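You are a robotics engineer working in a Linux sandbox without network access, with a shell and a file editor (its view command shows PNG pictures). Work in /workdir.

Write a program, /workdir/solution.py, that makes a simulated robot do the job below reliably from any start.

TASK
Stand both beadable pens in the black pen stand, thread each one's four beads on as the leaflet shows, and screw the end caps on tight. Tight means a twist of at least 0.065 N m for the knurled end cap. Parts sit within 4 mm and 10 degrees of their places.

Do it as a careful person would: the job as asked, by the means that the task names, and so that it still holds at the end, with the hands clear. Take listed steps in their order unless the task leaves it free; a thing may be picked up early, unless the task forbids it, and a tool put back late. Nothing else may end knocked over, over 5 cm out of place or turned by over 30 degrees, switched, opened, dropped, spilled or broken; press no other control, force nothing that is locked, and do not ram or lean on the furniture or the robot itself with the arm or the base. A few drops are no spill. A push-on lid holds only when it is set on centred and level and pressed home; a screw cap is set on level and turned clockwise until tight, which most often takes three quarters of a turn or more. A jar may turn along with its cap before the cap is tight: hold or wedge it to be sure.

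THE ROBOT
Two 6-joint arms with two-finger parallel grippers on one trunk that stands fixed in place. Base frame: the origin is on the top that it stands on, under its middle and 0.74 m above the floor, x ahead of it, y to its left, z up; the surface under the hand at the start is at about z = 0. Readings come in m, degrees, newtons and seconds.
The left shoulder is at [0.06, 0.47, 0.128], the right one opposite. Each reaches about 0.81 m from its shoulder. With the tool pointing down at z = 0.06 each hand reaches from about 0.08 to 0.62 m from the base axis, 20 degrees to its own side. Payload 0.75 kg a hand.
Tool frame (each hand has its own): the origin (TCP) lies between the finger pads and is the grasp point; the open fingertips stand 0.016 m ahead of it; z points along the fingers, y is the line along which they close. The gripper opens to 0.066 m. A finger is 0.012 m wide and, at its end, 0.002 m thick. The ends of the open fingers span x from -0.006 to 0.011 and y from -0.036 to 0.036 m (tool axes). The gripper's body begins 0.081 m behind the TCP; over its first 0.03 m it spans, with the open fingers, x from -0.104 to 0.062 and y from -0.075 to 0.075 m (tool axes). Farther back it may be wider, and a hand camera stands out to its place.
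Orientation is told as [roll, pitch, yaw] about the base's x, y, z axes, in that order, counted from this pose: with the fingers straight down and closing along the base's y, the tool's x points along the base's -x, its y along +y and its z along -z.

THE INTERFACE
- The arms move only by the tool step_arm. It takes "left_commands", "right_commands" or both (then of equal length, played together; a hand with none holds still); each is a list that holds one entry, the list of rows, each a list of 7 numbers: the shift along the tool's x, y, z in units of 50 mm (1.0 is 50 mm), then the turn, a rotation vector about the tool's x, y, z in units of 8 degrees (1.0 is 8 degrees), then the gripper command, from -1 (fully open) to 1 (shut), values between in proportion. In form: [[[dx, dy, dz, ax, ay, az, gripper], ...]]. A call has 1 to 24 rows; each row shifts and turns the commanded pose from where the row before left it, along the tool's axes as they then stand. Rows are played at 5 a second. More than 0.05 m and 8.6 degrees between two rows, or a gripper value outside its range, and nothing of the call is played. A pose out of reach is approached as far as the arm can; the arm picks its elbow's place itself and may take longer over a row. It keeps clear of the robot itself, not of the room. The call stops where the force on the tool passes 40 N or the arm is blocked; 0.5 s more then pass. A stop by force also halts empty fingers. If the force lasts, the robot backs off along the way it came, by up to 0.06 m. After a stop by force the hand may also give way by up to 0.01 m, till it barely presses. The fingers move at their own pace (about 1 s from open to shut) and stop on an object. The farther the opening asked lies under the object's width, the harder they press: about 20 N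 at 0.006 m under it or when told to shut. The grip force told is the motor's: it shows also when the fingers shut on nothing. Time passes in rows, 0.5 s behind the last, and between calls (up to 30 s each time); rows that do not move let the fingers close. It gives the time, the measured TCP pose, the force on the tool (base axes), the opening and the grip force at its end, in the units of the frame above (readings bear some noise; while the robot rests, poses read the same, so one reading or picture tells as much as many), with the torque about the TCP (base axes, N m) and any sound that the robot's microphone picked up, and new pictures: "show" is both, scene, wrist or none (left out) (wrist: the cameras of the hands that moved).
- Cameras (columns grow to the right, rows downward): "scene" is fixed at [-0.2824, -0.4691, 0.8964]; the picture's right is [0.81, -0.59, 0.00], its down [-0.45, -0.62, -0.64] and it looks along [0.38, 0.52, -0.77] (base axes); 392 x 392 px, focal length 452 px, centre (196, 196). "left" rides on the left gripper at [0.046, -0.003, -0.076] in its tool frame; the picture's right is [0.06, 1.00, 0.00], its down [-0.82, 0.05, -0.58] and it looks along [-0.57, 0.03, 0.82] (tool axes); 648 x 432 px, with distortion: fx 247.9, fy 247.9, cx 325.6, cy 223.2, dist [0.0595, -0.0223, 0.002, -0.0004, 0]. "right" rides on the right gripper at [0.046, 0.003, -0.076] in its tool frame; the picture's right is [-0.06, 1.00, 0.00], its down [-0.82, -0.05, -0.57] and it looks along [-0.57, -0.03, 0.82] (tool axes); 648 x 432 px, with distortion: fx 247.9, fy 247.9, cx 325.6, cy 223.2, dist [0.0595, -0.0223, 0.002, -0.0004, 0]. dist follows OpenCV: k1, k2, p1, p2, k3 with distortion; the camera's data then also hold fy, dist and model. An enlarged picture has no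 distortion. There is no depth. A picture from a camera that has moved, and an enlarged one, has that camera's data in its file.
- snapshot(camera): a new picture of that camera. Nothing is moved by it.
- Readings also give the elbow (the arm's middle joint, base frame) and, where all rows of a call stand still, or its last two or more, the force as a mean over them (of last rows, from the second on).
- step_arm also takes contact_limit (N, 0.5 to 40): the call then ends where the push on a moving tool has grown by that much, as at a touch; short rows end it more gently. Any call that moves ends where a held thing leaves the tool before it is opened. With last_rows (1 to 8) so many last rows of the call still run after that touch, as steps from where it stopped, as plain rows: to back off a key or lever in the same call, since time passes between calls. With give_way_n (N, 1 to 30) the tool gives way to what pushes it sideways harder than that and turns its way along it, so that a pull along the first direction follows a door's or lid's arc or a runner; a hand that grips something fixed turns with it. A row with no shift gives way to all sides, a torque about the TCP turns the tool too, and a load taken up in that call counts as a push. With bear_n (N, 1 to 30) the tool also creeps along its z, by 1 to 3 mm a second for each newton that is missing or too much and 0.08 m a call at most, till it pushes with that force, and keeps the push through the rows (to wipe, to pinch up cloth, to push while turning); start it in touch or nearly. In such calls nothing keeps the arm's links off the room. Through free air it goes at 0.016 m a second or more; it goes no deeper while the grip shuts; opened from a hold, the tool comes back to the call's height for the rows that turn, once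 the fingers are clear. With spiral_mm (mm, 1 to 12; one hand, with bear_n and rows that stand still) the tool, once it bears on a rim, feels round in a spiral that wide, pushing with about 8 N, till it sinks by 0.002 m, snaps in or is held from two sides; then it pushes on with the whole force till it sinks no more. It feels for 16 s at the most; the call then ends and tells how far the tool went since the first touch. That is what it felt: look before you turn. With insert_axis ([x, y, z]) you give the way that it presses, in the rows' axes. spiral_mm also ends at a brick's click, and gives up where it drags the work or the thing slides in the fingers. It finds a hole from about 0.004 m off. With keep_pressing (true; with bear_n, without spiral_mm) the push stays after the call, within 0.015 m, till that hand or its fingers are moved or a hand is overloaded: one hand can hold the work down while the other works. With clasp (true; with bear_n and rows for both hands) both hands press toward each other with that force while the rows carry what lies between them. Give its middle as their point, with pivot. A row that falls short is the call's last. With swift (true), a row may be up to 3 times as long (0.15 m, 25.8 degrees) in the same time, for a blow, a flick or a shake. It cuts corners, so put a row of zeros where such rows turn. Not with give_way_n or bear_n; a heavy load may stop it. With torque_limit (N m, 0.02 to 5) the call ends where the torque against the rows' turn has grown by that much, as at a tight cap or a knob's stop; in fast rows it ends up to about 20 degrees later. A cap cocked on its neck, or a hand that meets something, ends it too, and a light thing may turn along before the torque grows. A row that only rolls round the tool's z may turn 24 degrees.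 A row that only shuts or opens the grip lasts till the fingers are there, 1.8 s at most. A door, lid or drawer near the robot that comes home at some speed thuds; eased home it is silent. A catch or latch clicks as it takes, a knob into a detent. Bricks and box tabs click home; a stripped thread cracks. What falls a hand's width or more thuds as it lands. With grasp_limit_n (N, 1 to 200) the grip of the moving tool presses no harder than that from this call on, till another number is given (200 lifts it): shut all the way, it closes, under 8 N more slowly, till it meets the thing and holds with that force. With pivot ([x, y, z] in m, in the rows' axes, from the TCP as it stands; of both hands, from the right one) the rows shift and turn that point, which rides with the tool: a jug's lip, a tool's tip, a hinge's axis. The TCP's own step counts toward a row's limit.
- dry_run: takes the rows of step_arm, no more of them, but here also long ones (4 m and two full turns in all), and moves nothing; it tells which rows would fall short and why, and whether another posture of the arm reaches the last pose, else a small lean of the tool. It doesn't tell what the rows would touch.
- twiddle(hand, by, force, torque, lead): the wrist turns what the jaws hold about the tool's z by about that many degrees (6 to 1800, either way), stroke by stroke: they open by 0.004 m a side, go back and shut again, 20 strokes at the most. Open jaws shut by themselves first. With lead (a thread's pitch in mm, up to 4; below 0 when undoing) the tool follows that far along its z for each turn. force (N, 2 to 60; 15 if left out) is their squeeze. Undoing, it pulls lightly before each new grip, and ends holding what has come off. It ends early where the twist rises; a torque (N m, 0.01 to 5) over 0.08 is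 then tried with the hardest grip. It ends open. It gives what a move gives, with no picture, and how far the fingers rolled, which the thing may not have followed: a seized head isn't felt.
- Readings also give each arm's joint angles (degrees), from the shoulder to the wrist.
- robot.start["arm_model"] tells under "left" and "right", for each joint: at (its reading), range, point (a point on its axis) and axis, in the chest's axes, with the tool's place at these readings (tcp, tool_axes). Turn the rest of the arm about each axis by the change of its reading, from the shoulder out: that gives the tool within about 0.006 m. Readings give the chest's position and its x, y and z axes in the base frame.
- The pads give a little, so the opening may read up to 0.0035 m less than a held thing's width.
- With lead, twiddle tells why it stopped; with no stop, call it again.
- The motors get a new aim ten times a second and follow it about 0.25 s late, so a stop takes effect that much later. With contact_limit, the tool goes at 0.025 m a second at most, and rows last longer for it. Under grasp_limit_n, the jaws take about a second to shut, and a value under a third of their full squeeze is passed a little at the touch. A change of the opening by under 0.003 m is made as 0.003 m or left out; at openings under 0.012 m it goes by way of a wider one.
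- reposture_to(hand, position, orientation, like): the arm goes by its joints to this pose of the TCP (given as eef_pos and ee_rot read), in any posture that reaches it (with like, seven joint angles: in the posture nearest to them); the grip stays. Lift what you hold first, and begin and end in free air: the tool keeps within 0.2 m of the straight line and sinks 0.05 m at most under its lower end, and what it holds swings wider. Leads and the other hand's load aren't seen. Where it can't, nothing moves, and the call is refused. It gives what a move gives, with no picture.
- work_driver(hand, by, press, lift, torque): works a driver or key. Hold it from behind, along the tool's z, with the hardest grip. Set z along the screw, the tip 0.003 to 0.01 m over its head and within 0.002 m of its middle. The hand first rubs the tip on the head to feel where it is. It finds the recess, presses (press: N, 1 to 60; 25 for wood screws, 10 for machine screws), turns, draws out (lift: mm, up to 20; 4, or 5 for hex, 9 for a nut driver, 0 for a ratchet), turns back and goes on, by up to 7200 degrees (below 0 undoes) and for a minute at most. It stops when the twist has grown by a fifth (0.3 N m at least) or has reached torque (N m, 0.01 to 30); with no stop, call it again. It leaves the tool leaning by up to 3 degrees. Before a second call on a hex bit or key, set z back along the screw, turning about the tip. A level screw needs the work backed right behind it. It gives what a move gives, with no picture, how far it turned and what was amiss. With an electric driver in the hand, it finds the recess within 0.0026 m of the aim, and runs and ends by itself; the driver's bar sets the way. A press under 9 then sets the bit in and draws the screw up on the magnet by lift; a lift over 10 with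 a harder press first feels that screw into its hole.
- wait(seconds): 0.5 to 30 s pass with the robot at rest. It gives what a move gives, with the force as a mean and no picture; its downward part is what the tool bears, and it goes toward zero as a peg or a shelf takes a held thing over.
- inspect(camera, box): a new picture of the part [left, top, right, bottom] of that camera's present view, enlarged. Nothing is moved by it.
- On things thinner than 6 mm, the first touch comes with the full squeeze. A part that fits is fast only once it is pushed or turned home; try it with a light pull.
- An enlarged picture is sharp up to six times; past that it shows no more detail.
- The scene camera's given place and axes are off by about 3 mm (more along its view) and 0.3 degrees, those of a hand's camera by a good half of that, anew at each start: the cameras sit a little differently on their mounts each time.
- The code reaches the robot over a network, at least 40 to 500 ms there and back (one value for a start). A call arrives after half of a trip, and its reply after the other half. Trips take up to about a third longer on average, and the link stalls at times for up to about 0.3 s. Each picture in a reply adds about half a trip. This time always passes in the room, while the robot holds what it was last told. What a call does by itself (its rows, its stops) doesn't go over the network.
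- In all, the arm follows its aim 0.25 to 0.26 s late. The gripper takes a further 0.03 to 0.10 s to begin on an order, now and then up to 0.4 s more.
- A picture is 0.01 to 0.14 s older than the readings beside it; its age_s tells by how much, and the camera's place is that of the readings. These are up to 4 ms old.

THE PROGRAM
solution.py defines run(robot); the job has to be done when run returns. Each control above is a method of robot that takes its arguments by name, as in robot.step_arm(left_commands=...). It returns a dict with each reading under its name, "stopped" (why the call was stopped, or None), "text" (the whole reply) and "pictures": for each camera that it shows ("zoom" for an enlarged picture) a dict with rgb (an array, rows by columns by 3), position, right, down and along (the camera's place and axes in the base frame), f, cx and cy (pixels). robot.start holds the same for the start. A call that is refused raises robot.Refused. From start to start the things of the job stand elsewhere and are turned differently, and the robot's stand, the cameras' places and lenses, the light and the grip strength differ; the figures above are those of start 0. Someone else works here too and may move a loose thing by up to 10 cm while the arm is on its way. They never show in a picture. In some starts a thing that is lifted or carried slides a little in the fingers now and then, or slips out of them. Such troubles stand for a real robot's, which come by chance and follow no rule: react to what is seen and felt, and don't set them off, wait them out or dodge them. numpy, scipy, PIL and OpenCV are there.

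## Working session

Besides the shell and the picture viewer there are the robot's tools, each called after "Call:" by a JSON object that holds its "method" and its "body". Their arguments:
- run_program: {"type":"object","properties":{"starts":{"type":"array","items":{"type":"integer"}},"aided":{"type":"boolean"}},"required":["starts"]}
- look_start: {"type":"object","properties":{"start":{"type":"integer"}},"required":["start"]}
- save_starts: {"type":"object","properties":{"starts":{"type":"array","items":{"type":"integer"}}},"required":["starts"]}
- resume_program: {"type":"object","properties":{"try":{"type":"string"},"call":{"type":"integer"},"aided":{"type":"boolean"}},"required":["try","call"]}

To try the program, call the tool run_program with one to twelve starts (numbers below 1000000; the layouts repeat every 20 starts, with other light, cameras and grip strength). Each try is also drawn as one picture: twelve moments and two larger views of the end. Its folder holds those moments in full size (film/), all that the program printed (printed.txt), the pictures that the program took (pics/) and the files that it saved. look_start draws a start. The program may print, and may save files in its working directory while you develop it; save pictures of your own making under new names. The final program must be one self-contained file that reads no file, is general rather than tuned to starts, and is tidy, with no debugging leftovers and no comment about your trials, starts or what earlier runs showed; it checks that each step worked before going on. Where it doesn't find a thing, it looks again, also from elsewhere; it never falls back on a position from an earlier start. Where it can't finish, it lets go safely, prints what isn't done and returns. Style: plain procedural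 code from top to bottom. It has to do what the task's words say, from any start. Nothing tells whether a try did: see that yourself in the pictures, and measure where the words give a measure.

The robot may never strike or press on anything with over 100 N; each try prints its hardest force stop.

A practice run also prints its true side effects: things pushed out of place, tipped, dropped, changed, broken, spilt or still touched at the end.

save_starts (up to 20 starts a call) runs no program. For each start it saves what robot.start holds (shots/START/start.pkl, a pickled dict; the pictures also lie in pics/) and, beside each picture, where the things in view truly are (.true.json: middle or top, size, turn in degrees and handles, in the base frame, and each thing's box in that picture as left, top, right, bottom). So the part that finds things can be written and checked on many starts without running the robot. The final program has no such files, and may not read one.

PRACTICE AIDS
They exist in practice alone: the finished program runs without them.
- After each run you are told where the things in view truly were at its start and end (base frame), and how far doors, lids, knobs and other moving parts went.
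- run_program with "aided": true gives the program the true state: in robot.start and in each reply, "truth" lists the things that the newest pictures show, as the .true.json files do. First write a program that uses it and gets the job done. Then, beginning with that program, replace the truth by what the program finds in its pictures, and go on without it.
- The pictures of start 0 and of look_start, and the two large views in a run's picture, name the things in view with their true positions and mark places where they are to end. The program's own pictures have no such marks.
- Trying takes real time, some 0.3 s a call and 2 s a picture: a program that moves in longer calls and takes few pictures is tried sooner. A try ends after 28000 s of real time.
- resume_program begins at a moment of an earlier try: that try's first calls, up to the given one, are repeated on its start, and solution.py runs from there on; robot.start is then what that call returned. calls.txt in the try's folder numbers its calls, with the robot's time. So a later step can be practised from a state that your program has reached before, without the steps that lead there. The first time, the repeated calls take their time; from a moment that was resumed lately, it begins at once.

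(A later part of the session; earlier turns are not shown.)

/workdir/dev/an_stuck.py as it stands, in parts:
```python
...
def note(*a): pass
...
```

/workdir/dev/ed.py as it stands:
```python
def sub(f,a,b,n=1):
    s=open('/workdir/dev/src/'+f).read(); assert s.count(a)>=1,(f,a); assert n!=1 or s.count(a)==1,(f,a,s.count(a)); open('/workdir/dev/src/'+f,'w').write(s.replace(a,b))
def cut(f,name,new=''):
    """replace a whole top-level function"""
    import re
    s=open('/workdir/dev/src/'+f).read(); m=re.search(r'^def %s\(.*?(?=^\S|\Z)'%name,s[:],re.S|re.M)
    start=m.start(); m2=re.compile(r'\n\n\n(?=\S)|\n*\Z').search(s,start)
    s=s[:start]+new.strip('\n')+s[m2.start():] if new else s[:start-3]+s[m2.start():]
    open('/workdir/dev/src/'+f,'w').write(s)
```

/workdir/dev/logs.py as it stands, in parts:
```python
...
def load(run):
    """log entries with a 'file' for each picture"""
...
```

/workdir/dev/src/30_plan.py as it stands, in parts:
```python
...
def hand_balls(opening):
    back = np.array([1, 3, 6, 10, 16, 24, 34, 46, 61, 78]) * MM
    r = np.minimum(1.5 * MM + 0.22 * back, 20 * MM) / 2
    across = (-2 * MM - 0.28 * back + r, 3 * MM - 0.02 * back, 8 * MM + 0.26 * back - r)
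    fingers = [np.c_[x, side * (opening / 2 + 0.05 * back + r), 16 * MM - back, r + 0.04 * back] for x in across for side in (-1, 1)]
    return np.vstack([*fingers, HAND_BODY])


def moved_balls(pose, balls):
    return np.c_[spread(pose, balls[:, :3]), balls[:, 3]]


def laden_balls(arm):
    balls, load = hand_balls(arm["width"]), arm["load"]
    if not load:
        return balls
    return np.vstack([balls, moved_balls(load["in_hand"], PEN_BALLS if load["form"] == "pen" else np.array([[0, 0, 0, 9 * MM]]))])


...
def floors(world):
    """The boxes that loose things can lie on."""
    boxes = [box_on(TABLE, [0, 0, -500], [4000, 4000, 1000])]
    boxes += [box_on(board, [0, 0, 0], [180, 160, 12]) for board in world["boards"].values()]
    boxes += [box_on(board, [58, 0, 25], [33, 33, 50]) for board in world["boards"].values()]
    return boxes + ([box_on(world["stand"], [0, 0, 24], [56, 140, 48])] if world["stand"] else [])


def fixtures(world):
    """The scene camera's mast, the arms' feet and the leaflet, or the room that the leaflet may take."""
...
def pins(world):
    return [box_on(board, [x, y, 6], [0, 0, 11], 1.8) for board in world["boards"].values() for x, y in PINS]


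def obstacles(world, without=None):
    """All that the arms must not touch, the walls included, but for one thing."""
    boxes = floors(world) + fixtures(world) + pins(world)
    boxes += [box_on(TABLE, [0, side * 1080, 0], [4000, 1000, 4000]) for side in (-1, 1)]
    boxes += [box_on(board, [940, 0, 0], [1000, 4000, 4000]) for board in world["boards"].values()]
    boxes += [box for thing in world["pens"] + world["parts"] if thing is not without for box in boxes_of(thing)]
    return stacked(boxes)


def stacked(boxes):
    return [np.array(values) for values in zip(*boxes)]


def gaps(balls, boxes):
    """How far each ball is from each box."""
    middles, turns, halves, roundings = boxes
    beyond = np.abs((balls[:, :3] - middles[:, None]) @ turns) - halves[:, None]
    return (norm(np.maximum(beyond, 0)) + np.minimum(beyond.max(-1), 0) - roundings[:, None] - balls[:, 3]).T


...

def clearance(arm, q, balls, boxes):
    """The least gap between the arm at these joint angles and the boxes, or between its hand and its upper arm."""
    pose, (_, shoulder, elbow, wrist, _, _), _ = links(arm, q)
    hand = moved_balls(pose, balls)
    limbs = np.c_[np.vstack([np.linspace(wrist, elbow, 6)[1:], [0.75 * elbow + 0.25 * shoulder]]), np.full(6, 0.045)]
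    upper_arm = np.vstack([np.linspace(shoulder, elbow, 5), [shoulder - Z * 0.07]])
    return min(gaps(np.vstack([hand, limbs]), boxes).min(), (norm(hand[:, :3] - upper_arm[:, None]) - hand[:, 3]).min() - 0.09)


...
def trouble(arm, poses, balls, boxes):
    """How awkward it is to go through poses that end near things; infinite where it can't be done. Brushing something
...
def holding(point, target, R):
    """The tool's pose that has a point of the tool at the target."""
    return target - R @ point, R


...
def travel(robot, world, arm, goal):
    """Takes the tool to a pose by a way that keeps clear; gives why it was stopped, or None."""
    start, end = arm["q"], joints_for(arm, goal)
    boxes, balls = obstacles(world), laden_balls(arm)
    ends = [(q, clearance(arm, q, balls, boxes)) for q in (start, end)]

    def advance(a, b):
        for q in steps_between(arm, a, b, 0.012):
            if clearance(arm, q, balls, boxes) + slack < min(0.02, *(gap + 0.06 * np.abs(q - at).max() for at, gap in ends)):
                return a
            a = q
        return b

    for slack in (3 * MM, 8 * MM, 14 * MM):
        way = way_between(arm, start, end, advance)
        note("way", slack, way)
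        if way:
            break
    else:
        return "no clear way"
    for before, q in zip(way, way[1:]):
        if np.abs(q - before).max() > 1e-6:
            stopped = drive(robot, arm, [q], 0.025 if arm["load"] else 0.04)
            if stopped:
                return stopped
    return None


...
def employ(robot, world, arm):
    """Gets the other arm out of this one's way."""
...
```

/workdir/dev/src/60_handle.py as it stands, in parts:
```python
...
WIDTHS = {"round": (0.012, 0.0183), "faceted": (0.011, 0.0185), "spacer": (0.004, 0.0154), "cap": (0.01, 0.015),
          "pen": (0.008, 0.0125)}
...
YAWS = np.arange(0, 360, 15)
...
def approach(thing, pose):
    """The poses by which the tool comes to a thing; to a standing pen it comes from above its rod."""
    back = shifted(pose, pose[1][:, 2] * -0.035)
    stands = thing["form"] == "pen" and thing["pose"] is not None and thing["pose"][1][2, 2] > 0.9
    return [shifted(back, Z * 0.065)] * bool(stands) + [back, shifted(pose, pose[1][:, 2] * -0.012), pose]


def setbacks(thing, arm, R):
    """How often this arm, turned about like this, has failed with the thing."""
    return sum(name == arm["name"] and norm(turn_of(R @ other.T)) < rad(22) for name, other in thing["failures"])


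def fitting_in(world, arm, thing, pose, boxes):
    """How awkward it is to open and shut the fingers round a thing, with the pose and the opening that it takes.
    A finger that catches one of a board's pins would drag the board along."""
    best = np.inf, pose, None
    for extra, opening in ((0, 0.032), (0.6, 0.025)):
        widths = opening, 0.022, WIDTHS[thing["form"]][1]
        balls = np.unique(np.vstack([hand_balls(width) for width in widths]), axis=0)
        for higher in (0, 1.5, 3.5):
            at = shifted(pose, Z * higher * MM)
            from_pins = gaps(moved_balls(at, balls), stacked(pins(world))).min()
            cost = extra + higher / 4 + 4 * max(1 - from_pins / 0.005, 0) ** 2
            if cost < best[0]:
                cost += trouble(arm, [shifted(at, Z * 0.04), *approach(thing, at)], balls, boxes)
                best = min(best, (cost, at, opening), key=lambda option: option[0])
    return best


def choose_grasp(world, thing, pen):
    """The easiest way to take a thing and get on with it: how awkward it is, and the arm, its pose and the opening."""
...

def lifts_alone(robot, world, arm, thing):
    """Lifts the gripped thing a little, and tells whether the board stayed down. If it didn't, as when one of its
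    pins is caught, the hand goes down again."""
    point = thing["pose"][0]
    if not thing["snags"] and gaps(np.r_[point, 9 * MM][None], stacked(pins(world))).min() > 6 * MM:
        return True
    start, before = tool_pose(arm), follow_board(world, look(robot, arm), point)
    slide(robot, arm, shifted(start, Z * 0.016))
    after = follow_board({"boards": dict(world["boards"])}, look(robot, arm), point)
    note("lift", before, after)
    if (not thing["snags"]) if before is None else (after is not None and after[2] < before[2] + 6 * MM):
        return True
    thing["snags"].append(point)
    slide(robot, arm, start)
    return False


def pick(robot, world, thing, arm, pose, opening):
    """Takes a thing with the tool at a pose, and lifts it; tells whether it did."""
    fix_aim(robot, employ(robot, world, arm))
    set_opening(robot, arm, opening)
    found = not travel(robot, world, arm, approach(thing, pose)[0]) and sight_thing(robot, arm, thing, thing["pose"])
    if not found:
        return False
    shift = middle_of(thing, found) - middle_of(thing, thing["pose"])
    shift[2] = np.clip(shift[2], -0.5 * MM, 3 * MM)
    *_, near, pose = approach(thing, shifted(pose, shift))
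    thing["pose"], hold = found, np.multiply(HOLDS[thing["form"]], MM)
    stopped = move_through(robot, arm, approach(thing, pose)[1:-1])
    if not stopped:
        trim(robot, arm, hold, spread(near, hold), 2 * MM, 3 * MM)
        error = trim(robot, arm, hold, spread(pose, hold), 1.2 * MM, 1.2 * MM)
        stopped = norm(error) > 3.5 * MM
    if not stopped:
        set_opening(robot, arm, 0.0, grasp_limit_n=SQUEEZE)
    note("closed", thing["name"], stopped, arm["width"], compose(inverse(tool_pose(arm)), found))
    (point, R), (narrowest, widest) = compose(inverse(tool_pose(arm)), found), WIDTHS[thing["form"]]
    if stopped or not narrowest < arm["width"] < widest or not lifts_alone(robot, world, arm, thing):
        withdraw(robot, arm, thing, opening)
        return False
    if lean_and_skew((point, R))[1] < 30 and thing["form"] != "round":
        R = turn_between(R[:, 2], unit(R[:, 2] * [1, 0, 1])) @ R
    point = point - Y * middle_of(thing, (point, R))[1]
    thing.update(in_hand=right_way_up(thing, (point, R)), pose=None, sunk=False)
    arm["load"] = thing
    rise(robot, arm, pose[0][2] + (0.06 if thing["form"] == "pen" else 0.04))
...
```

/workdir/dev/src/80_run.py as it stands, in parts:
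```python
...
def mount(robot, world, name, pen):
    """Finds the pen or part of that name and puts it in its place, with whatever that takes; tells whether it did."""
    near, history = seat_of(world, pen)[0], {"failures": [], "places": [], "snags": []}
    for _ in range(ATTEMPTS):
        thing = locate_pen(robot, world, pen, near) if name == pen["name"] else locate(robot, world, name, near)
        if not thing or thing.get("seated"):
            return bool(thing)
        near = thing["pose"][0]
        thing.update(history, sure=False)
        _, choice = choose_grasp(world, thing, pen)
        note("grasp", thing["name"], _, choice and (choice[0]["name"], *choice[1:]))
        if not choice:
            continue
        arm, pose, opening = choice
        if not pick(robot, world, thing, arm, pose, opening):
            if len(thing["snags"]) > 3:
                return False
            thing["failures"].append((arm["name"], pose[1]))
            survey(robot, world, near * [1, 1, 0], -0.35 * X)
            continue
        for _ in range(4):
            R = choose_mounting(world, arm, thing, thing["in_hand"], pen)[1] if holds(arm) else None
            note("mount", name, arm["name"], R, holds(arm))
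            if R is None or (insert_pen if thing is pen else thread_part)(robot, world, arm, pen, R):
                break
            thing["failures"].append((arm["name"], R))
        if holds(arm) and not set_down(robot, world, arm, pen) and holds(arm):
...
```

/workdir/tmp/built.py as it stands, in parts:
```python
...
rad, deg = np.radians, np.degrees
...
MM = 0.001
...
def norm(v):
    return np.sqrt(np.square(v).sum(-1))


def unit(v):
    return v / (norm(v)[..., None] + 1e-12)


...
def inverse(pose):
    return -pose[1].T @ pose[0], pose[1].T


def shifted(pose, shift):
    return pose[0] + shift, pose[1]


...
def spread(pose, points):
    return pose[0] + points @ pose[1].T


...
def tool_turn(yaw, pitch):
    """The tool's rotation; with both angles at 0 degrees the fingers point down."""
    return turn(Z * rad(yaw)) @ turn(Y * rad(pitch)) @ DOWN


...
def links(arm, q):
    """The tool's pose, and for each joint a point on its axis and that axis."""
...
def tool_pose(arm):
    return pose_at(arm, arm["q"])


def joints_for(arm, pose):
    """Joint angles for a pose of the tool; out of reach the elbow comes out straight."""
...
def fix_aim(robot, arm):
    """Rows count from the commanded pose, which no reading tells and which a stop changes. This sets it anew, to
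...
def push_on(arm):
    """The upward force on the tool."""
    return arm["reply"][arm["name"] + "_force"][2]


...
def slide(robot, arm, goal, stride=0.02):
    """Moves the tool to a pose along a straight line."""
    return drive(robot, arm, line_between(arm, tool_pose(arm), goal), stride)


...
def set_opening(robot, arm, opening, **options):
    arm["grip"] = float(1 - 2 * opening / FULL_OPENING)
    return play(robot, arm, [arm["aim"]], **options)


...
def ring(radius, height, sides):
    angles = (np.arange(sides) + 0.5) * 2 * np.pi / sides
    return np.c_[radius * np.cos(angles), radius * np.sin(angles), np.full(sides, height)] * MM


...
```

```bash
cd /workdir/dev; cp -r src src_v8; cat > src/65_stuck.py <<'E'


# Freeing a part that is stuck on one of a board's pins. One hand holds the board down, and the other pulls. Its
# fingers close about in line with the pin, so that the part can't tip out of them.

FINGER_END = np.array([3, 0, 17]) * MM
PRESS = 25


def pressings(world, arm, point):
    """The poses in which an arm's shut fingers can hold the board down beside a point, each with how awkward it is and
    the arm's balls. The nearer the board's middle they bear, the less does a pull at that point tip it."""
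    board = inverse(min(world["boards"].values(), key=lambda board: norm(board[0] - point)))
    boxes, balls, options = obstacles(world), hand_balls(0), []
    for step in np.vstack([ring(radius, 0, 12) for radius in (35, 50, 70)]):
        spot = point * [1, 1, 0] + step + Z * 6 * MM
        beyond, tipping = ((np.abs(spread(board, at)[:2]) - [0.09, 0.08]).max() for at in (spot, spot + 1.25 * step))
        for R in [tool_turn(yaw, pitch) for yaw in YAWS for pitch in (-55, -40, 40, 55)] * bool(beyond < -0.015):
            pose = holding(FINGER_END, spot, R)
            if R[:, 2] @ unit(step) < -0.2:
                poses = [drawn_back(pose), shifted(pose, Z * 8 * MM)]
                cost = 50 * max(tipping, 0) + trouble(arm, poses, balls, boxes)
                options += [(cost, pose, arm_balls(arm, joints_for(arm, pose), balls))] * bool(cost < np.inf)
    return sorted(options, key=lambda option: option[0])


def drawn_back(pose):
    return shifted(pose, Z * 0.01 - 0.04 * pose[1][:, 2])


def choose_pull(world, part):
    """The arm that pulls, with its pose and its opening, and the arm that holds the board, with its pose; or None."""
    point, boxes, best = part["pose"][0], obstacles(world, part), (np.inf, None)
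    x, y, _ = min((pin[0] - point for pin in pins(world)), key=norm)
    yaws = deg(np.arctan2(y, x)) + np.array([-112.5, -67.5, 67.5, 112.5])
    for arm, helper in (world["arms"], world["arms"][::-1]):
        presses = pressings(world, helper, point)
        for pitch, R in [(pitch, tool_turn(yaw, pitch)) for yaw in yaws for pitch in (0, -15, 15, -30, 30)]:
            awkward, pose, opening = fitting_in(world, arm, part, holding(np.array([3, 0, 10]) * MM, point, R), boxes)
            awkward += (pitch / 45) ** 2 + setbacks(part, arm, R)
            swept = np.vstack([arm_balls(arm, joints_for(arm, at), hand_balls(0.032))
                               for at in (pose, approach(part, pose)[0], shifted(pose, Z * 0.04))])
            for cost, press, balls in presses:
                if awkward + cost >= best[0]:
                    break
                room = (norm(swept[:, None, :3] - balls[:, :3]) - swept[:, None, 3] - balls[:, 3]).min()
                cost += awkward + 100 * max(0.03 - room, 0)
                if room > 0.012 and cost < best[0]:
                    best = cost, (arm, pose, opening, helper, press)
    note("pull", best[0], best[1] and (best[1][0]["name"], best[1][1], best[1][4]))
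    return best[1]


def pulls_free(robot, world, arm, part):
    """Grips hard and pulls slowly; tells whether the part came off. If it didn't, the hand goes down again."""
    set_opening(robot, arm, 0.0, grasp_limit_n=200)
    start = tool_pose(arm)
    stopped = slide(robot, arm, shifted(start, Z * 0.032), 1.5 * MM)
    note("pulled", stopped, tool_pose(arm)[0] - start[0], push_on(arm), arm["width"])
    if not stopped and tool_pose(arm)[0][2] > start[0][2] + 0.026 and arm["width"] > WIDTHS[part["form"]][0]:
        return True
    part["snags"].append(start[0])
    if arm["width"] > WIDTHS[part["form"]][0]:
        slide(robot, arm, start)
    return False


def pull_off(robot, world, part, arm, pose, opening, helper, press):
    """Takes a stuck part with one arm while the helper holds its board down; tells whether it did."""
    fix_aim(robot, employ(robot, world, helper))
    set_opening(robot, helper, 0.0)
    if travel(robot, world, helper, drawn_back(press)):
        return False
    for depth in range(-8, 30, 4):
        if slide(robot, helper, shifted(press, -Z * depth * MM)) or push_on(helper) > PRESS:
            break
    note("press", depth, push_on(helper))
    arm["parked"] = False
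    taken = push_on(helper) > PRESS / 2 and pick(robot, world, part, arm, pose, opening, pulls_free)
    slide(robot, helper, drawn_back(press))
    employ(robot, world, arm)
    return taken


def take(robot, world, thing, pen):
    """Takes a thing in the easiest way; gives the arm that holds it, or None."""
    stuck = thing["snags"] and from_pins(world, thing["pose"][0]) < 0
    choice = choose_pull(world, thing) if stuck else choose_grasp(world, thing, pen)[1]
    note("grasp", thing["name"], 0, choice and (choice[0]["name"], *choice[1:3]))
    if not choice:
        return None
    arm, pose, opening, *_ = choice
    if pull_off(robot, world, thing, *choice) if stuck else pick(robot, world, thing, employ(robot, world, arm), pose, opening):
        return arm
    thing["failures"].append((arm["name"], pose[1]))
    return None
E
cat > /tmp/e.py <<'E'
from ed import *
cut('30_plan.py','clearance','''
def arm_balls(arm, q, balls):
    """The hand's balls at these joint angles, followed by six for the forearm and the elbow."""
    pose, (_, shoulder, elbow, wrist, _, _), _ = links(arm, q)
    limbs = np.vstack([np.linspace(wrist, elbow, 6)[1:], [0.75 * elbow + 0.25 * shoulder]])
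    return np.vstack([moved_balls(pose, balls), np.c_[limbs, np.full(6, 0.045)]])


def clearance(arm, q, balls, boxes):
    """The least gap between the arm at these joint angles and the boxes, or between its hand and its upper arm."""
    balls, shoulder = arm_balls(arm, q, balls), arm["base"][0]
    hand, elbow = balls[:-6], balls[-2, :3]
    upper_arm = np.vstack([np.linspace(shoulder, elbow, 5), [shoulder - Z * 0.07]])
    from_itself = (norm(hand[:, :3] - upper_arm[:, None]) - hand[:, 3]).min() - 0.09
    return min(gaps(balls, boxes).min(), from_itself)
''')
sub('30_plan.py','''def obstacles(world, without=None):
    """All that the arms must not touch, the walls included, but for one thing."""
    boxes = floors(world) + fixtures(world) + pins(world)
''','''def obstacles(world, without=None, arms=()):
    """All that the arms must not touch, the walls included, but for one thing; and the given arms as they stand."""
    boxes = floors(world) + fixtures(world) + pins(world)
    boxes += [(ball[:3], np.eye(3), np.zeros(3), ball[3])
              for arm in arms for ball in arm_balls(arm, arm["q"], hand_balls(arm["width"]))]
''')
sub('30_plan.py','''    boxes, balls = obstacles(world), laden_balls(arm)
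    ends =''','''    boxes = obstacles(world, arms=[other for other in world["arms"] if other is not arm and not other["parked"]])
    balls = laden_balls(arm)
    ends =''')
sub('60_handle.py','''def lifts_alone(robot, world, arm, thing):''','''def from_pins(world, point):
    """The gap between a bead at a point and the nearest pin."""
    return gaps(np.r_[point, 9 * MM][None], stacked(pins(world))).min()


def lifts_alone(robot, world, arm, thing):''')
sub('60_handle.py','''gaps(np.r_[point, 9 * MM][None], stacked(pins(world))).min() > 6 * MM:''','''from_pins(world, point) > 6 * MM:''')
sub('60_handle.py','''            from_pins = gaps(moved_balls(at, balls), stacked(pins(world))).min()
            cost = extra + higher / 4 + 4 * max(1 - from_pins / 0.005, 0) ** 2''','''            room = gaps(moved_balls(at, balls), stacked(pins(world))).min()
            cost = extra + higher / 4 + 4 * max(1 - room / 0.005, 0) ** 2''')
sub('60_handle.py','''def pick(robot, world, thing, arm, pose, opening):
    """Takes a thing with the tool at a pose, and lifts it; tells whether it did."""
    fix_aim(robot, employ(robot, world, arm))
''','''def pick(robot, world, thing, arm, pose, opening, comes_off=lifts_alone):
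    """Takes a thing with the tool at a pose, and lifts it; tells whether it did."""
    fix_aim(robot, arm)
''')
sub('60_handle.py','not lifts_alone(robot, world, arm, thing):','not comes_off(robot, world, arm, thing):')
sub('80_run.py','''        _, choice = choose_grasp(world, thing, pen)
        note("grasp", thing["name"], _, choice and (choice[0]["name"], *choice[1:]))
        if not choice:
            continue
        arm, pose, opening = choice
        if not pick(robot, world, thing, arm, pose, opening):
            if len(thing["snags"]) > 3:
                return False
            thing["failures"].append((arm["name"], pose[1]))
            survey''','''        arm = take(robot, world, thing, pen)
        if not arm:
            if len(thing["snags"]) > 6:
                return False
            survey''')
sub('65_stuck.py','''    if pull_off(robot, world, thing, *choice) if stuck else pick(robot, world, thing, employ(robot, world, arm), pose, opening):
        return arm
    thing["failures"].append((arm["name"], pose[1]))
    return None
''','''    if stuck:
        taken = pull_off(robot, world, thing, *choice)
    else:
        taken = pick(robot, world, thing, employ(robot, world, arm), pose, opening)
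    if not taken:
        thing["failures"].append((arm["name"], pose[1]))
    return arm if taken else None
''')
E
PYTHONPATH=. python3 /tmp/e.py; sh build.sh; awk 'length($0)>120 {print FILENAME":"FNR}' src/*.py; cat exp_lost.py; python3 - <<'E' 2>&1 | head -30
from lib import *
import lib, time
lib.note=lambda *a: print(a) if a[0]=='pull' else None
L=load('039_start1010')
w=pickle.loads([e for e in L if e[0]=='state'][-1][1])
p=[p for p in w['parts'] if p['name']=='yellow'][0]; print(p['pose'][0]*1000, from_pins(w,p['pose'][0]), w['boards']['left']); p['failures']=[]
t=time.time(); c=choose_pull(w,p); print(time.time()-t, c[1][0]*1000, c[4][0]*1000, c[2])
E
```

```text
unused [] lines 2103
def resumed(robot, world, last):
    _, name, near = last
    for arm in world["arms"]:
        if arm["load"]:
            forget(world, arm["load"]); arm["load"] = None
            fix_aim(robot, arm)
            set_opening(robot, arm, 0.03)
    pen = [p for p in world["pens"] if p["name"] == dict(STEPS)[name]][0]
    print(bool(locate(robot, world, name, near)))
    print(mount(robot, world, name, pen))
[189.57  97.64  14.15] -0.0028349986915846255 (array([0.2 , 0.13, 0.  ]), array([[ 1.  ,  0.01,  0.  ],
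       [-0.01,  1.  ,  0.  ],
       [ 0.  ,  0.  ,  1.  ]]))
('pull', np.float64(2.9348980908767657), ('right', (array([0.19, 0.09, 0.02]), array([[ 0.64,  0.74,  0.17],
       [ 0.72, -0.67,  0.19],
       [ 0.26,  0.  , -0.97]])), (array([0.21, 0.15, 0.02]), array([[ 0.41,  0.71, -0.58],
       [ 0.41, -0.71, -0.58],
       [-0.82,  0.  , -0.57]]))))
2.9232492446899414 [185.91  93.56  23.03] [211.14 154.57  18.21] 0.032
```

```bash
cd /workdir/dev; ls; wc -l src/*.py; cat src/65_stuck.py
```

```text
an_axerr.py
an_axis.py
an_band.py
an_band2.py
an_band3.py
an_big.py
an_board.py
an_cal.py
an_col.py
an_col2.py
an_col3.py
an_colset.py
an_dead.py
an_depth.py
an_dims.py
an_end.py
an_exam.py
an_feas.py
an_fing.py
an_fing2.py
an_fing3.py
an_foot.py
an_gold.py
an_inhand.py
an_lag.py
an_law.py
an_lead.py
an_load.py
an_lying.py
an_metal.py
an_miss.py
an_model.py
an_model2.py
an_mover.py
an_near.py
an_neg.py
an_parts.py
an_pen.py
an_pencol.py
an_pins.py
an_reach.py
an_rod.py
an_self.py
an_show.py
an_slip.py
an_spots.py
an_spots2.py
an_stage.py
an_stuck.py
an_tight.py
an_trim.py
an_tw.py
an_tw3.py
an_way.py
an_way2.py
base0.py
base1.py
base2.py
brief.py
build.sh
calib.py
calib2.py
ed.py
exp13.py
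exp16.py
exp17.py
exp18.py
exp_free.py
exp_lost.py
exp_pin.py
exp_pin2.py
exp_pin3.py
exp_pin4.py
exp_pin5.py
exp_pin6.py
exp_tw.py
exp_tw2.py
f_drop.py
f_mix.py
final.py
fing.py
harness.py
kin.py
lib.py
lint.py
logs.py
mock.py
mont.py
moves.py
pics.py
plot.py
rb.py
resume.py
show.py
src
src_v1
src_v2
src_v3
src_v4
src_v5
src_v6
src_v7
src_v8
   248 src/10_core.py
   349 src/20_vision.py
   260 src/30_plan.py
   128 src/40_calibrate.py
   392 src/50_find.py
   264 src/60_handle.py
    99 src/65_stuck.py
   122 src/70_mount.py
    92 src/75_screw.py
   117 src/80_run.py
  2071 total


# Freeing a part that is stuck on one of a board's pins. One hand holds the board down, and the other pulls. Its
# fingers close about in line with the pin, so that the part can't tip out of them.

FINGER_END = np.array([3, 0, 17]) * MM
PRESS = 25


def pressings(world, arm, point):
    """The poses in which an arm's shut fingers can hold the board down beside a point, each with how awkward it is and
    the arm's balls. The nearer the board's middle they bear, the less does a pull at that point tip it."""
    board = inverse(min(world["boards"].values(), key=lambda board: norm(board[0] - point)))
    boxes, balls, options = obstacles(world), hand_balls(0), []
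    for step in np.vstack([ring(radius, 0, 12) for radius in (35, 50, 70)]):
        spot = point * [1, 1, 0] + step + Z * 6 * MM
        beyond, tipping = ((np.abs(spread(board, at)[:2]) - [0.09, 0.08]).max() for at in (spot, spot + 1.25 * step))
        for R in [tool_turn(yaw, pitch) for yaw in YAWS for pitch in (-55, -40, 40, 55)] * bool(beyond < -0.015):
            pose = holding(FINGER_END, spot, R)
            if R[:, 2] @ unit(step) < -0.2:
                poses = [drawn_back(pose), shifted(pose, Z * 8 * MM)]
                cost = 50 * max(tipping, 0) + trouble(arm, poses, balls, boxes)
                options += [(cost, pose, arm_balls(arm, joints_for(arm, pose), balls))] * bool(cost < np.inf)
    return sorted(options, key=lambda option: option[0])


def drawn_back(pose):
    return shifted(pose, Z * 0.01 - 0.04 * pose[1][:, 2])


def choose_pull(world, part):
    """The arm that pulls, with its pose and its opening, and the arm that holds the board, with its pose; or None."""
    point, boxes, best = part["pose"][0], obstacles(world, part), (np.inf, None)
    x, y, _ = min((pin[0] - point for pin in pins(world)), key=norm)
    yaws = deg(np.arctan2(y, x)) + np.array([-112.5, -67.5, 67.5, 112.5])
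    for arm, helper in (world["arms"], world["arms"][::-1]):
        presses = pressings(world, helper, point)
        for pitch, R in [(pitch, tool_turn(yaw, pitch)) for yaw in yaws for pitch in (0, -15, 15, -30, 30)]:
            awkward, pose, opening = fitting_in(world, arm, part, holding(np.array([3, 0, 10]) * MM, point, R), boxes)
            awkward += (pitch / 45) ** 2 + setbacks(part, arm, R)
            swept = np.vstack([arm_balls(arm, joints_for(arm, at), hand_balls(0.032))
                               for at in (pose, approach(part, pose)[0], shifted(pose, Z * 0.04))])
            for cost, press, balls in presses:
                if awkward + cost >= best[0]:
                    break
                room = (norm(swept[:, None, :3] - balls[:, :3]) - swept[:, None, 3] - balls[:, 3]).min()
                cost += awkward + 100 * max(0.03 - room, 0)
                if room > 0.012 and cost < best[0]:
                    best = cost, (arm, pose, opening, helper, press)
    note("pull", best[0], best[1] and (best[1][0]["name"], best[1][1], best[1][4]))
    return best[1]


def pulls_free(robot, world, arm, part):
    """Grips hard and pulls slowly; tells whether the part came off. If it didn't, the hand goes down again."""
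    set_opening(robot, arm, 0.0, grasp_limit_n=200)
    start = tool_pose(arm)
    stopped = slide(robot, arm, shifted(start, Z * 0.032), 1.5 * MM)
    note("pulled", stopped, tool_pose(arm)[0] - start[0], push_on(arm), arm["width"])
    if not stopped and tool_pose(arm)[0][2] > start[0][2] + 0.026 and arm["width"] > WIDTHS[part["form"]][0]:
        return True
    part["snags"].append(start[0])
    if arm["width"] > WIDTHS[part["form"]][0]:
        slide(robot, arm, start)
    return False


def pull_off(robot, world, part, arm, pose, opening, helper, press):
    """Takes a stuck part with one arm while the helper holds its board down; tells whether it did."""
    fix_aim(robot, employ(robot, world, helper))
    set_opening(robot, helper, 0.0)
    if travel(robot, world, helper, drawn_back(press)):
        return False
    for depth in range(-8, 30, 4):
        if slide(robot, helper, shifted(press, -Z * depth * MM)) or push_on(helper) > PRESS:
            break
    note("press", depth, push_on(helper))
    arm["parked"] = False
    taken = push_on(helper) > PRESS / 2 and pick(robot, world, part, arm, pose, opening, pulls_free)
    slide(robot, helper, drawn_back(press))
    employ(robot, world, arm)
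    return taken


def take(robot, world, thing, pen):
    """Takes a thing in the easiest way; gives the arm that holds it, or None."""
    stuck = thing["snags"] and from_pins(world, thing["pose"][0]) < 0
    choice = choose_pull(world, thing) if stuck else choose_grasp(world, thing, pen)[1]
    note("grasp", thing["name"], 0, choice and (choice[0]["name"], *choice[1:3]))
    if not choice:
        return None
    arm, pose, opening, *_ = choice
    if stuck:
        taken = pull_off(robot, world, thing, *choice)
    else:
        taken = pick(robot, world, thing, employ(robot, world, arm), pose, opening)
    if not taken:
        thing["failures"].append((arm["name"], pose[1]))
    return arm if taken else None
```

```bash
cd /workdir/dev; cat src/70_mount.py; cat resume.py; cat exp_free.py
```

```text
# Putting the pens into the stand, and the beads and caps onto the pens

ROD_VIEWS = np.array([[-30, -30, 33], [-30, 30, 33], [0, 0, 33]]) * MM


def can_mount(thing, in_hand):
    lean, skew = lean_and_skew(in_hand)
    return abs(lean) < 55 if thing["form"] == "pen" else -16 < lean < 51 and skew < 12


def over_rod(pen, point, R, offset):
    """The tool's pose that has a point of it at an offset from the rod's tip, counted in the tool's level axes."""
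    return holding(point, spread(pen["pose"], Z * ROD_TIP) + offset @ [unit(np.cross(Z, R[:, 1])), R[:, 1], Z], R)


def release_height(part, pen):
    """How high on the pen the part's middle is when the fingers leave it."""
    if part["form"] == "cap":
        return ROD_TIP + MM
    return max(stack_height(pen) + HALF_HEIGHT[part["form"]] + 3 * MM, ROD_TIP - 0.014)


def choose_mounting(world, arm, thing, in_hand, pen):
    """How awkward it is to put a thing, so held, in its place, and the tool's rotation for that."""
    if not can_mount(thing, in_hand):
        return np.inf, None
    lean = lean_and_skew(in_hand)[0]
    R = tool_turn(0, lean)
    R = turn_between(R @ in_hand[1][:, 2], Z) @ R
    boxes, balls, options = obstacles(world, pen), hand_balls(0.03), []
    if thing["form"] == "pen":
        seat = seat_of(world, pen)
        for quarter in range(4):
            pose = compose((seat[0], seat[1] @ turn(Z * quarter * np.pi / 2)), inverse(in_hand))
            options.append([shifted(pose, Z * height) for height in (0.1, 0.05, 0)])
    else:
        for yaw in YAWS:
            offsets = [*ROD_VIEWS, Z * (release_height(thing, pen) - ROD_TIP)]
            options.append([over_rod(pen, in_hand[0], turn(Z * rad(yaw)) @ R, offset) for offset in offsets])
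    best = np.inf, None
    for poses in options:
        q = joints_for(arm, poses[-1])
        reach = norm((poses[-1][0] - arm["base"][0])[:2])
        cost = (lean / 45) ** 2 + 0.2 * (q[5] ** 2 + q[3] ** 2) + 5 * reach ** 2 - 0.6
        cost = max(cost, 0) + 0.5 * setbacks(thing, arm, poses[0][1])
        if cost + strain(arm, q) < best[0]:
            best = min(best, (cost + trouble(arm, poses, balls, boxes), poses[0][1]), key=lambda option: option[0])
    return best


def lower(robot, arm, point, R, targets):
    """Takes a point of the tool exactly over the first target, and then down through the others, for as long as
    nothing holds it up. Tells whether it got to the last."""
    if slide(robot, arm, holding(point, targets[0] + Z * 4 * MM, R)):
        return False
    for number, target in enumerate(targets):
        error = trim(robot, arm, point, target, 2.5 * MM if number else 0.7 * MM, 1.6 * MM)
        note("lower", error, None, arm["width"], arm["reply"][arm["name"] + "_force"])
        if norm(error) > 3.2 * MM or not holds(arm):
            return False
    return True


def insert_pen(robot, world, arm, pen, R):
    """Stands the held pen in its hole; tells whether it sits there."""
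    point = spread(pen["in_hand"], Z * PEN_POINT)
    if travel(robot, world, arm, holding(point, seat_of(world, pen)[0] + Z * 0.025, R)) or not sight_load(robot, arm):
        return False
    view = past_load(look(robot, arm, spread(world["stand"], STAND[0]["corners"]), 0.01))
    if not sight_stand(world, [view], world["stand"]):
        refind_stand(robot, world, arm)
        return False
    seat, point = seat_of(world, pen), spread(pen["in_hand"], Z * PEN_POINT)
    square = [seat[1] @ turn(Z * quarter * np.pi / 2) @ pen["in_hand"][1].T for quarter in range(4)]
    R = min(square, key=lambda other: norm(turn_of(other @ R.T)))
    if lower(robot, arm, point, R, [seat[0] + Z * depth * MM for depth in (4, -7, -13, -19)]):
        slide(robot, arm, holding(point, seat[0] - Z * 0.033, R), 0.008)
    held = compose(tool_pose(arm), pen["in_hand"])
    if not holds(arm) or held[0][2] > seat[0][2] + 0.032:
        rise(robot, arm, tool_pose(arm)[0][2] + 0.02)
        return False
    pen["pose"] = held
    set_opening(robot, arm, 0.017)
    take_readings(arm, robot.wait(seconds=0.5))
    withdraw(robot, arm, pen, 0.032)
    return examine_pen(robot, world, arm, pen, seat[0]) and pen["seated"]


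def on_pen(robot, world, arm, part, pen):
    """Whether the part shows on top of the pen's stack, from where the hand is or else from the side."""
    pose = spread(pen["pose"], Z * (stack_height(pen) + HALF_HEIGHT[part["form"]])), pen["pose"][1]
    if sight_part(look(robot, arm, pose[0], 0.02), part, pose, 1.3):
        return True
    return any(sight_part(view, part, pose, 1.3) for view in pen_views(robot, world, arm, pose[0], 0.05, 3))


def thread_part(robot, world, arm, pen, R):
    """Takes the held bead or cap down over the pen's rod and lets it go; tells whether it did."""
    part, views = arm["load"], []
    for offset in ROD_VIEWS:
        goal = over_rod(pen, part["in_hand"][0], R, offset)
        if (slide(robot, arm, goal) if views else travel(robot, world, arm, goal)) or not holds(arm):
            return False
        views.append(past_load(look(robot, arm, pen_points(pen["pose"], stack_height(pen) - 0.015), 0.016)))
    pose, share = sight_pen(views, pen, pen["pose"], 0)
    if share < 0.33:
        refind_stand(robot, world, arm)
        return False
    pen["pose"] = pose
    if not sight_load(robot, arm) or angle_between(R @ part["in_hand"][1][:, 2], Z) > 7:
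        return False
    half, last = HALF_HEIGHT[part["form"]], release_height(part, pen)
    mouth = spread(part["in_hand"], -Z * half)
    heights = [ROD_TIP + depth * MM for depth in (3.5, -3.5, -11)]
    heights = [height for height in heights if height > last - half + 2 * MM] + [last - half]
    threaded = lower(robot, arm, mouth, R, [spread(pose, Z * height) for height in heights])
    if threaded:
        set_opening(robot, arm, 0.03)
    rise(robot, arm, spread(pose, Z * ROD_TIP)[2] + 0.037)
    return threaded
"""resume.py RUN INDEX EXP: builds a solution.py that goes on after log entry INDEX (from the last snapshot, arms brought up to date) with EXP's resumed(robot, world, last_note)"""
from lib import *
import sys, base64, zlib, glob, re
run_,index,exp=sys.argv[1],int(sys.argv[2]),sys.argv[3]
L=load(run_)
k=max(i for i,e in enumerate(L) if e[0]=='state' and i<=index)
world=pickle.loads(L[k][1])
for e in L[k:index+1]:
    if e[2] and 'left_eef_pos' in e[2]:
        for arm in world['arms']:
            rows=e[1].get(arm['name']+'_commands')
            if rows:
                take_readings(arm,e[2]); pose=pose_at(arm['drawn'],arm['aim'])
                for r in rows[0]: pose=compose(pose,(np.array(r[:3])*0.05,turn(rad(8*np.array(r[3:6])))))
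                arm['aim']=arm['q'] if e[2]['stopped'] else joints_for(arm['drawn'],pose); arm['grip']=r[6]
total=sum(1 for l in open('/workdir/runs/'+run_+'/calls.txt') if re.match(r'\d+ ',l))
calls=total-sum(1 for e in L[index+1:] if e[2])
start=dict(L[0][2]); start.pop('truth',None)
blob=base64.b64encode(zlib.compress(pickle.dumps((pickle.dumps(world),start,L[k+1][1])))).decode()
src=''.join(open(f).read() for f in sorted(glob.glob('src/*.py')))
src+='\n\n'+open(exp).read()+'''

def run(robot):
    import base64, zlib, pickle
    state, start, last = pickle.loads(zlib.decompress(base64.b64decode("%s")))
    for c in start["pictures"].values(): c["rgb"] = np.zeros((432, 648, 3), np.uint8)
    robot.start = start
    _LOG[0] = ("start", {}, _strip(start), 0.0)
    world = pickle.loads(state)
    note("world", world)
    note("step", "resumed")
    resumed(robot, world, last)
'''%blob+open('harness.py').read()
open('../solution.py','w').write(src)
print('resume try',run_,'call',calls,L[k+1][1][:3],[e[2]['clock'] for e in L[:index+1] if e[2] and 'clock' in e[2]][-1])
def _truth(robot, arm):
    T = robot.inspect(camera=arm['name'], box=[0, 0, 648, 432]).get('truth') or []
    y = [t for t in T if 'yellow' in t['name']]; b = [t for t in T if 'board' in t['name'] and t['centre'][1] > -0.1]
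    if not y or not b: return '?'
    y, b = y[0], b[0]
    pin = np.array(b['centre']) + turn(Z * rad(b['yaw'] + 90)) @ [-0.01, -0.026, 0]
    return 'bead %s yaw %d tilt %d ft %s | board z %.0f yaw %d tilt %d | off %.1f' % (np.array(y['centre']) * 1000, y['yaw'], y['tilt'], np.array(y['foot_top_z']) * 1000, b['centre'][2] * 1000, b['yaw'], b['tilt'], norm((y['centre'] - pin)[:2]) * 1000)

def _say(robot, tag, arm, truth=True):
    r = arm['reply']; n = arm['name']; p, R = tool_pose(arm)
    print(tag, np.round(p * 1000, 1), r[n + '_force'], r[n + '_moment'][2], 'w %.1f' % (arm['width'] * 1000), 'L', r['left_force'][2], 'STOP' if r['stopped'] else '', _truth(robot, arm) if truth else '')

def pressing_pose(world, helper, board, point, busy):
    boxes, balls, best = obstacles(world), hand_balls(0), (np.inf, None)
    for spot in spread(board, table_grid([0, 0], (0.15, 0.13), 0.01, 6 * MM).reshape(-1, 3)):
        if norm(spot - point) < 0.04 or (np.abs(spread(inverse(board), 2 * spot - point)[:2]) > [0.09, 0.08]).any(): continue
        for yaw in range(0, 360, 20):
            for pitch in (-60, -50, 50, 60):
                pose = holding(np.array([3, 0, 17]) * MM, spot, tool_turn(yaw, pitch))
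                q = joints_for(helper, pose)
                s = strain(helper, q)
                if s > best[0]: continue
                mine = moved_balls(pose, balls)
                room = (norm(mine[:, None, :3] - busy[:, :3]) - mine[:, None, 3] - busy[:, 3]).min()
                cost = s + 40 * max(0.06 - room, 0)
                if cost < best[0] and clearance(helper, joints_for(helper, shifted(pose, Z * 0.012)), balls, boxes) > 5 * MM:
                    best = cost, pose, room
    print('press', best)
    return best[1]

_BUSY = []
_fixtures = fixtures
def fixtures(world): return _fixtures(world) + _BUSY

def resumed(robot, world, last):
    helper, arm = world['arms']
    for a in world['arms']: fix_aim(robot, a)
    thing = locate(robot, world, 'yellow', np.array([.19, .1, 0]))
    point = thing['pose'][0]
    pin = min((box[0] for box in pins(world)), key=lambda pin: norm(pin - point))
    radial = unit((pin - point) * [1, 1, 0])
    yaw = deg(np.arctan2(radial[1], radial[0])) - 90 + 22.5
    print('offset', (pin - point) * 1000, yaw)
    hold = np.array([3, 0, 10]) * MM
    pose = holding(hold, point, tool_turn(yaw, 0))
    fix_aim(robot, employ(robot, world, arm))
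    set_opening(robot, arm, 0.032)
    print(travel(robot, world, arm, approach(thing, pose)[0]))
    found = sight_thing(robot, arm, thing, thing['pose'])
    pose = shifted(pose, (found[0] - point) * [1, 1, 0]); pin = pin + (found[0] - point) * [1, 1, 0]
    slide(robot, arm, shifted(pose, Z * 0.012))
    trim(robot, arm, hold, spread(pose, hold), 1.2 * MM, 1.2 * MM)
    set_opening(robot, arm, 0.0, grasp_limit_n=200); _say(robot, 'shut', arm)
    start = tool_pose(arm); pivot = spread(inverse(start), pin)
    busy = np.vstack([moved_balls(holding(pivot, pin, turn(Z * rad(a)) @ start[1]), hand_balls(0.018)) for a in (0,)])
    press = pressing_pose(world, helper, world['boards']['left'], point, busy)
    set_opening(robot, helper, 0.0)
    pivots = links(arm, arm['q'])[1]
    others = np.vstack([moved_balls(start, HAND_BODY), np.c_[np.linspace(pivots[3], pivots[2], 6), np.full(6, 0.05)]])
    _BUSY.extend((b[:3], np.eye(3), np.zeros(3), b[3] + 0.005) for b in others)
    back = shifted(press, -0.06 * press[1][:, 2] + Z * 0.02)
    print(travel(robot, world, helper, back))
    for depth in (-10, 0, 5, 10, 14):
        slide(robot, helper, shifted(press, -Z * depth * MM)); _say(robot, 'press %d' % depth, helper, False)
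        if push_on(helper) > 22: break
    note('step', 'held', start, pin, pose)
    for up in (2, 4, 6, 8, 10, 12, 14, 16, 19, 22, 25):
        stopped = slide(robot, arm, shifted(start, Z * up * MM)); _say(robot, 'pull %d' % up, arm)
        if stopped: break
    look(robot, arm, spread(tool_pose(arm), Z * 0.011), 0.03)
```

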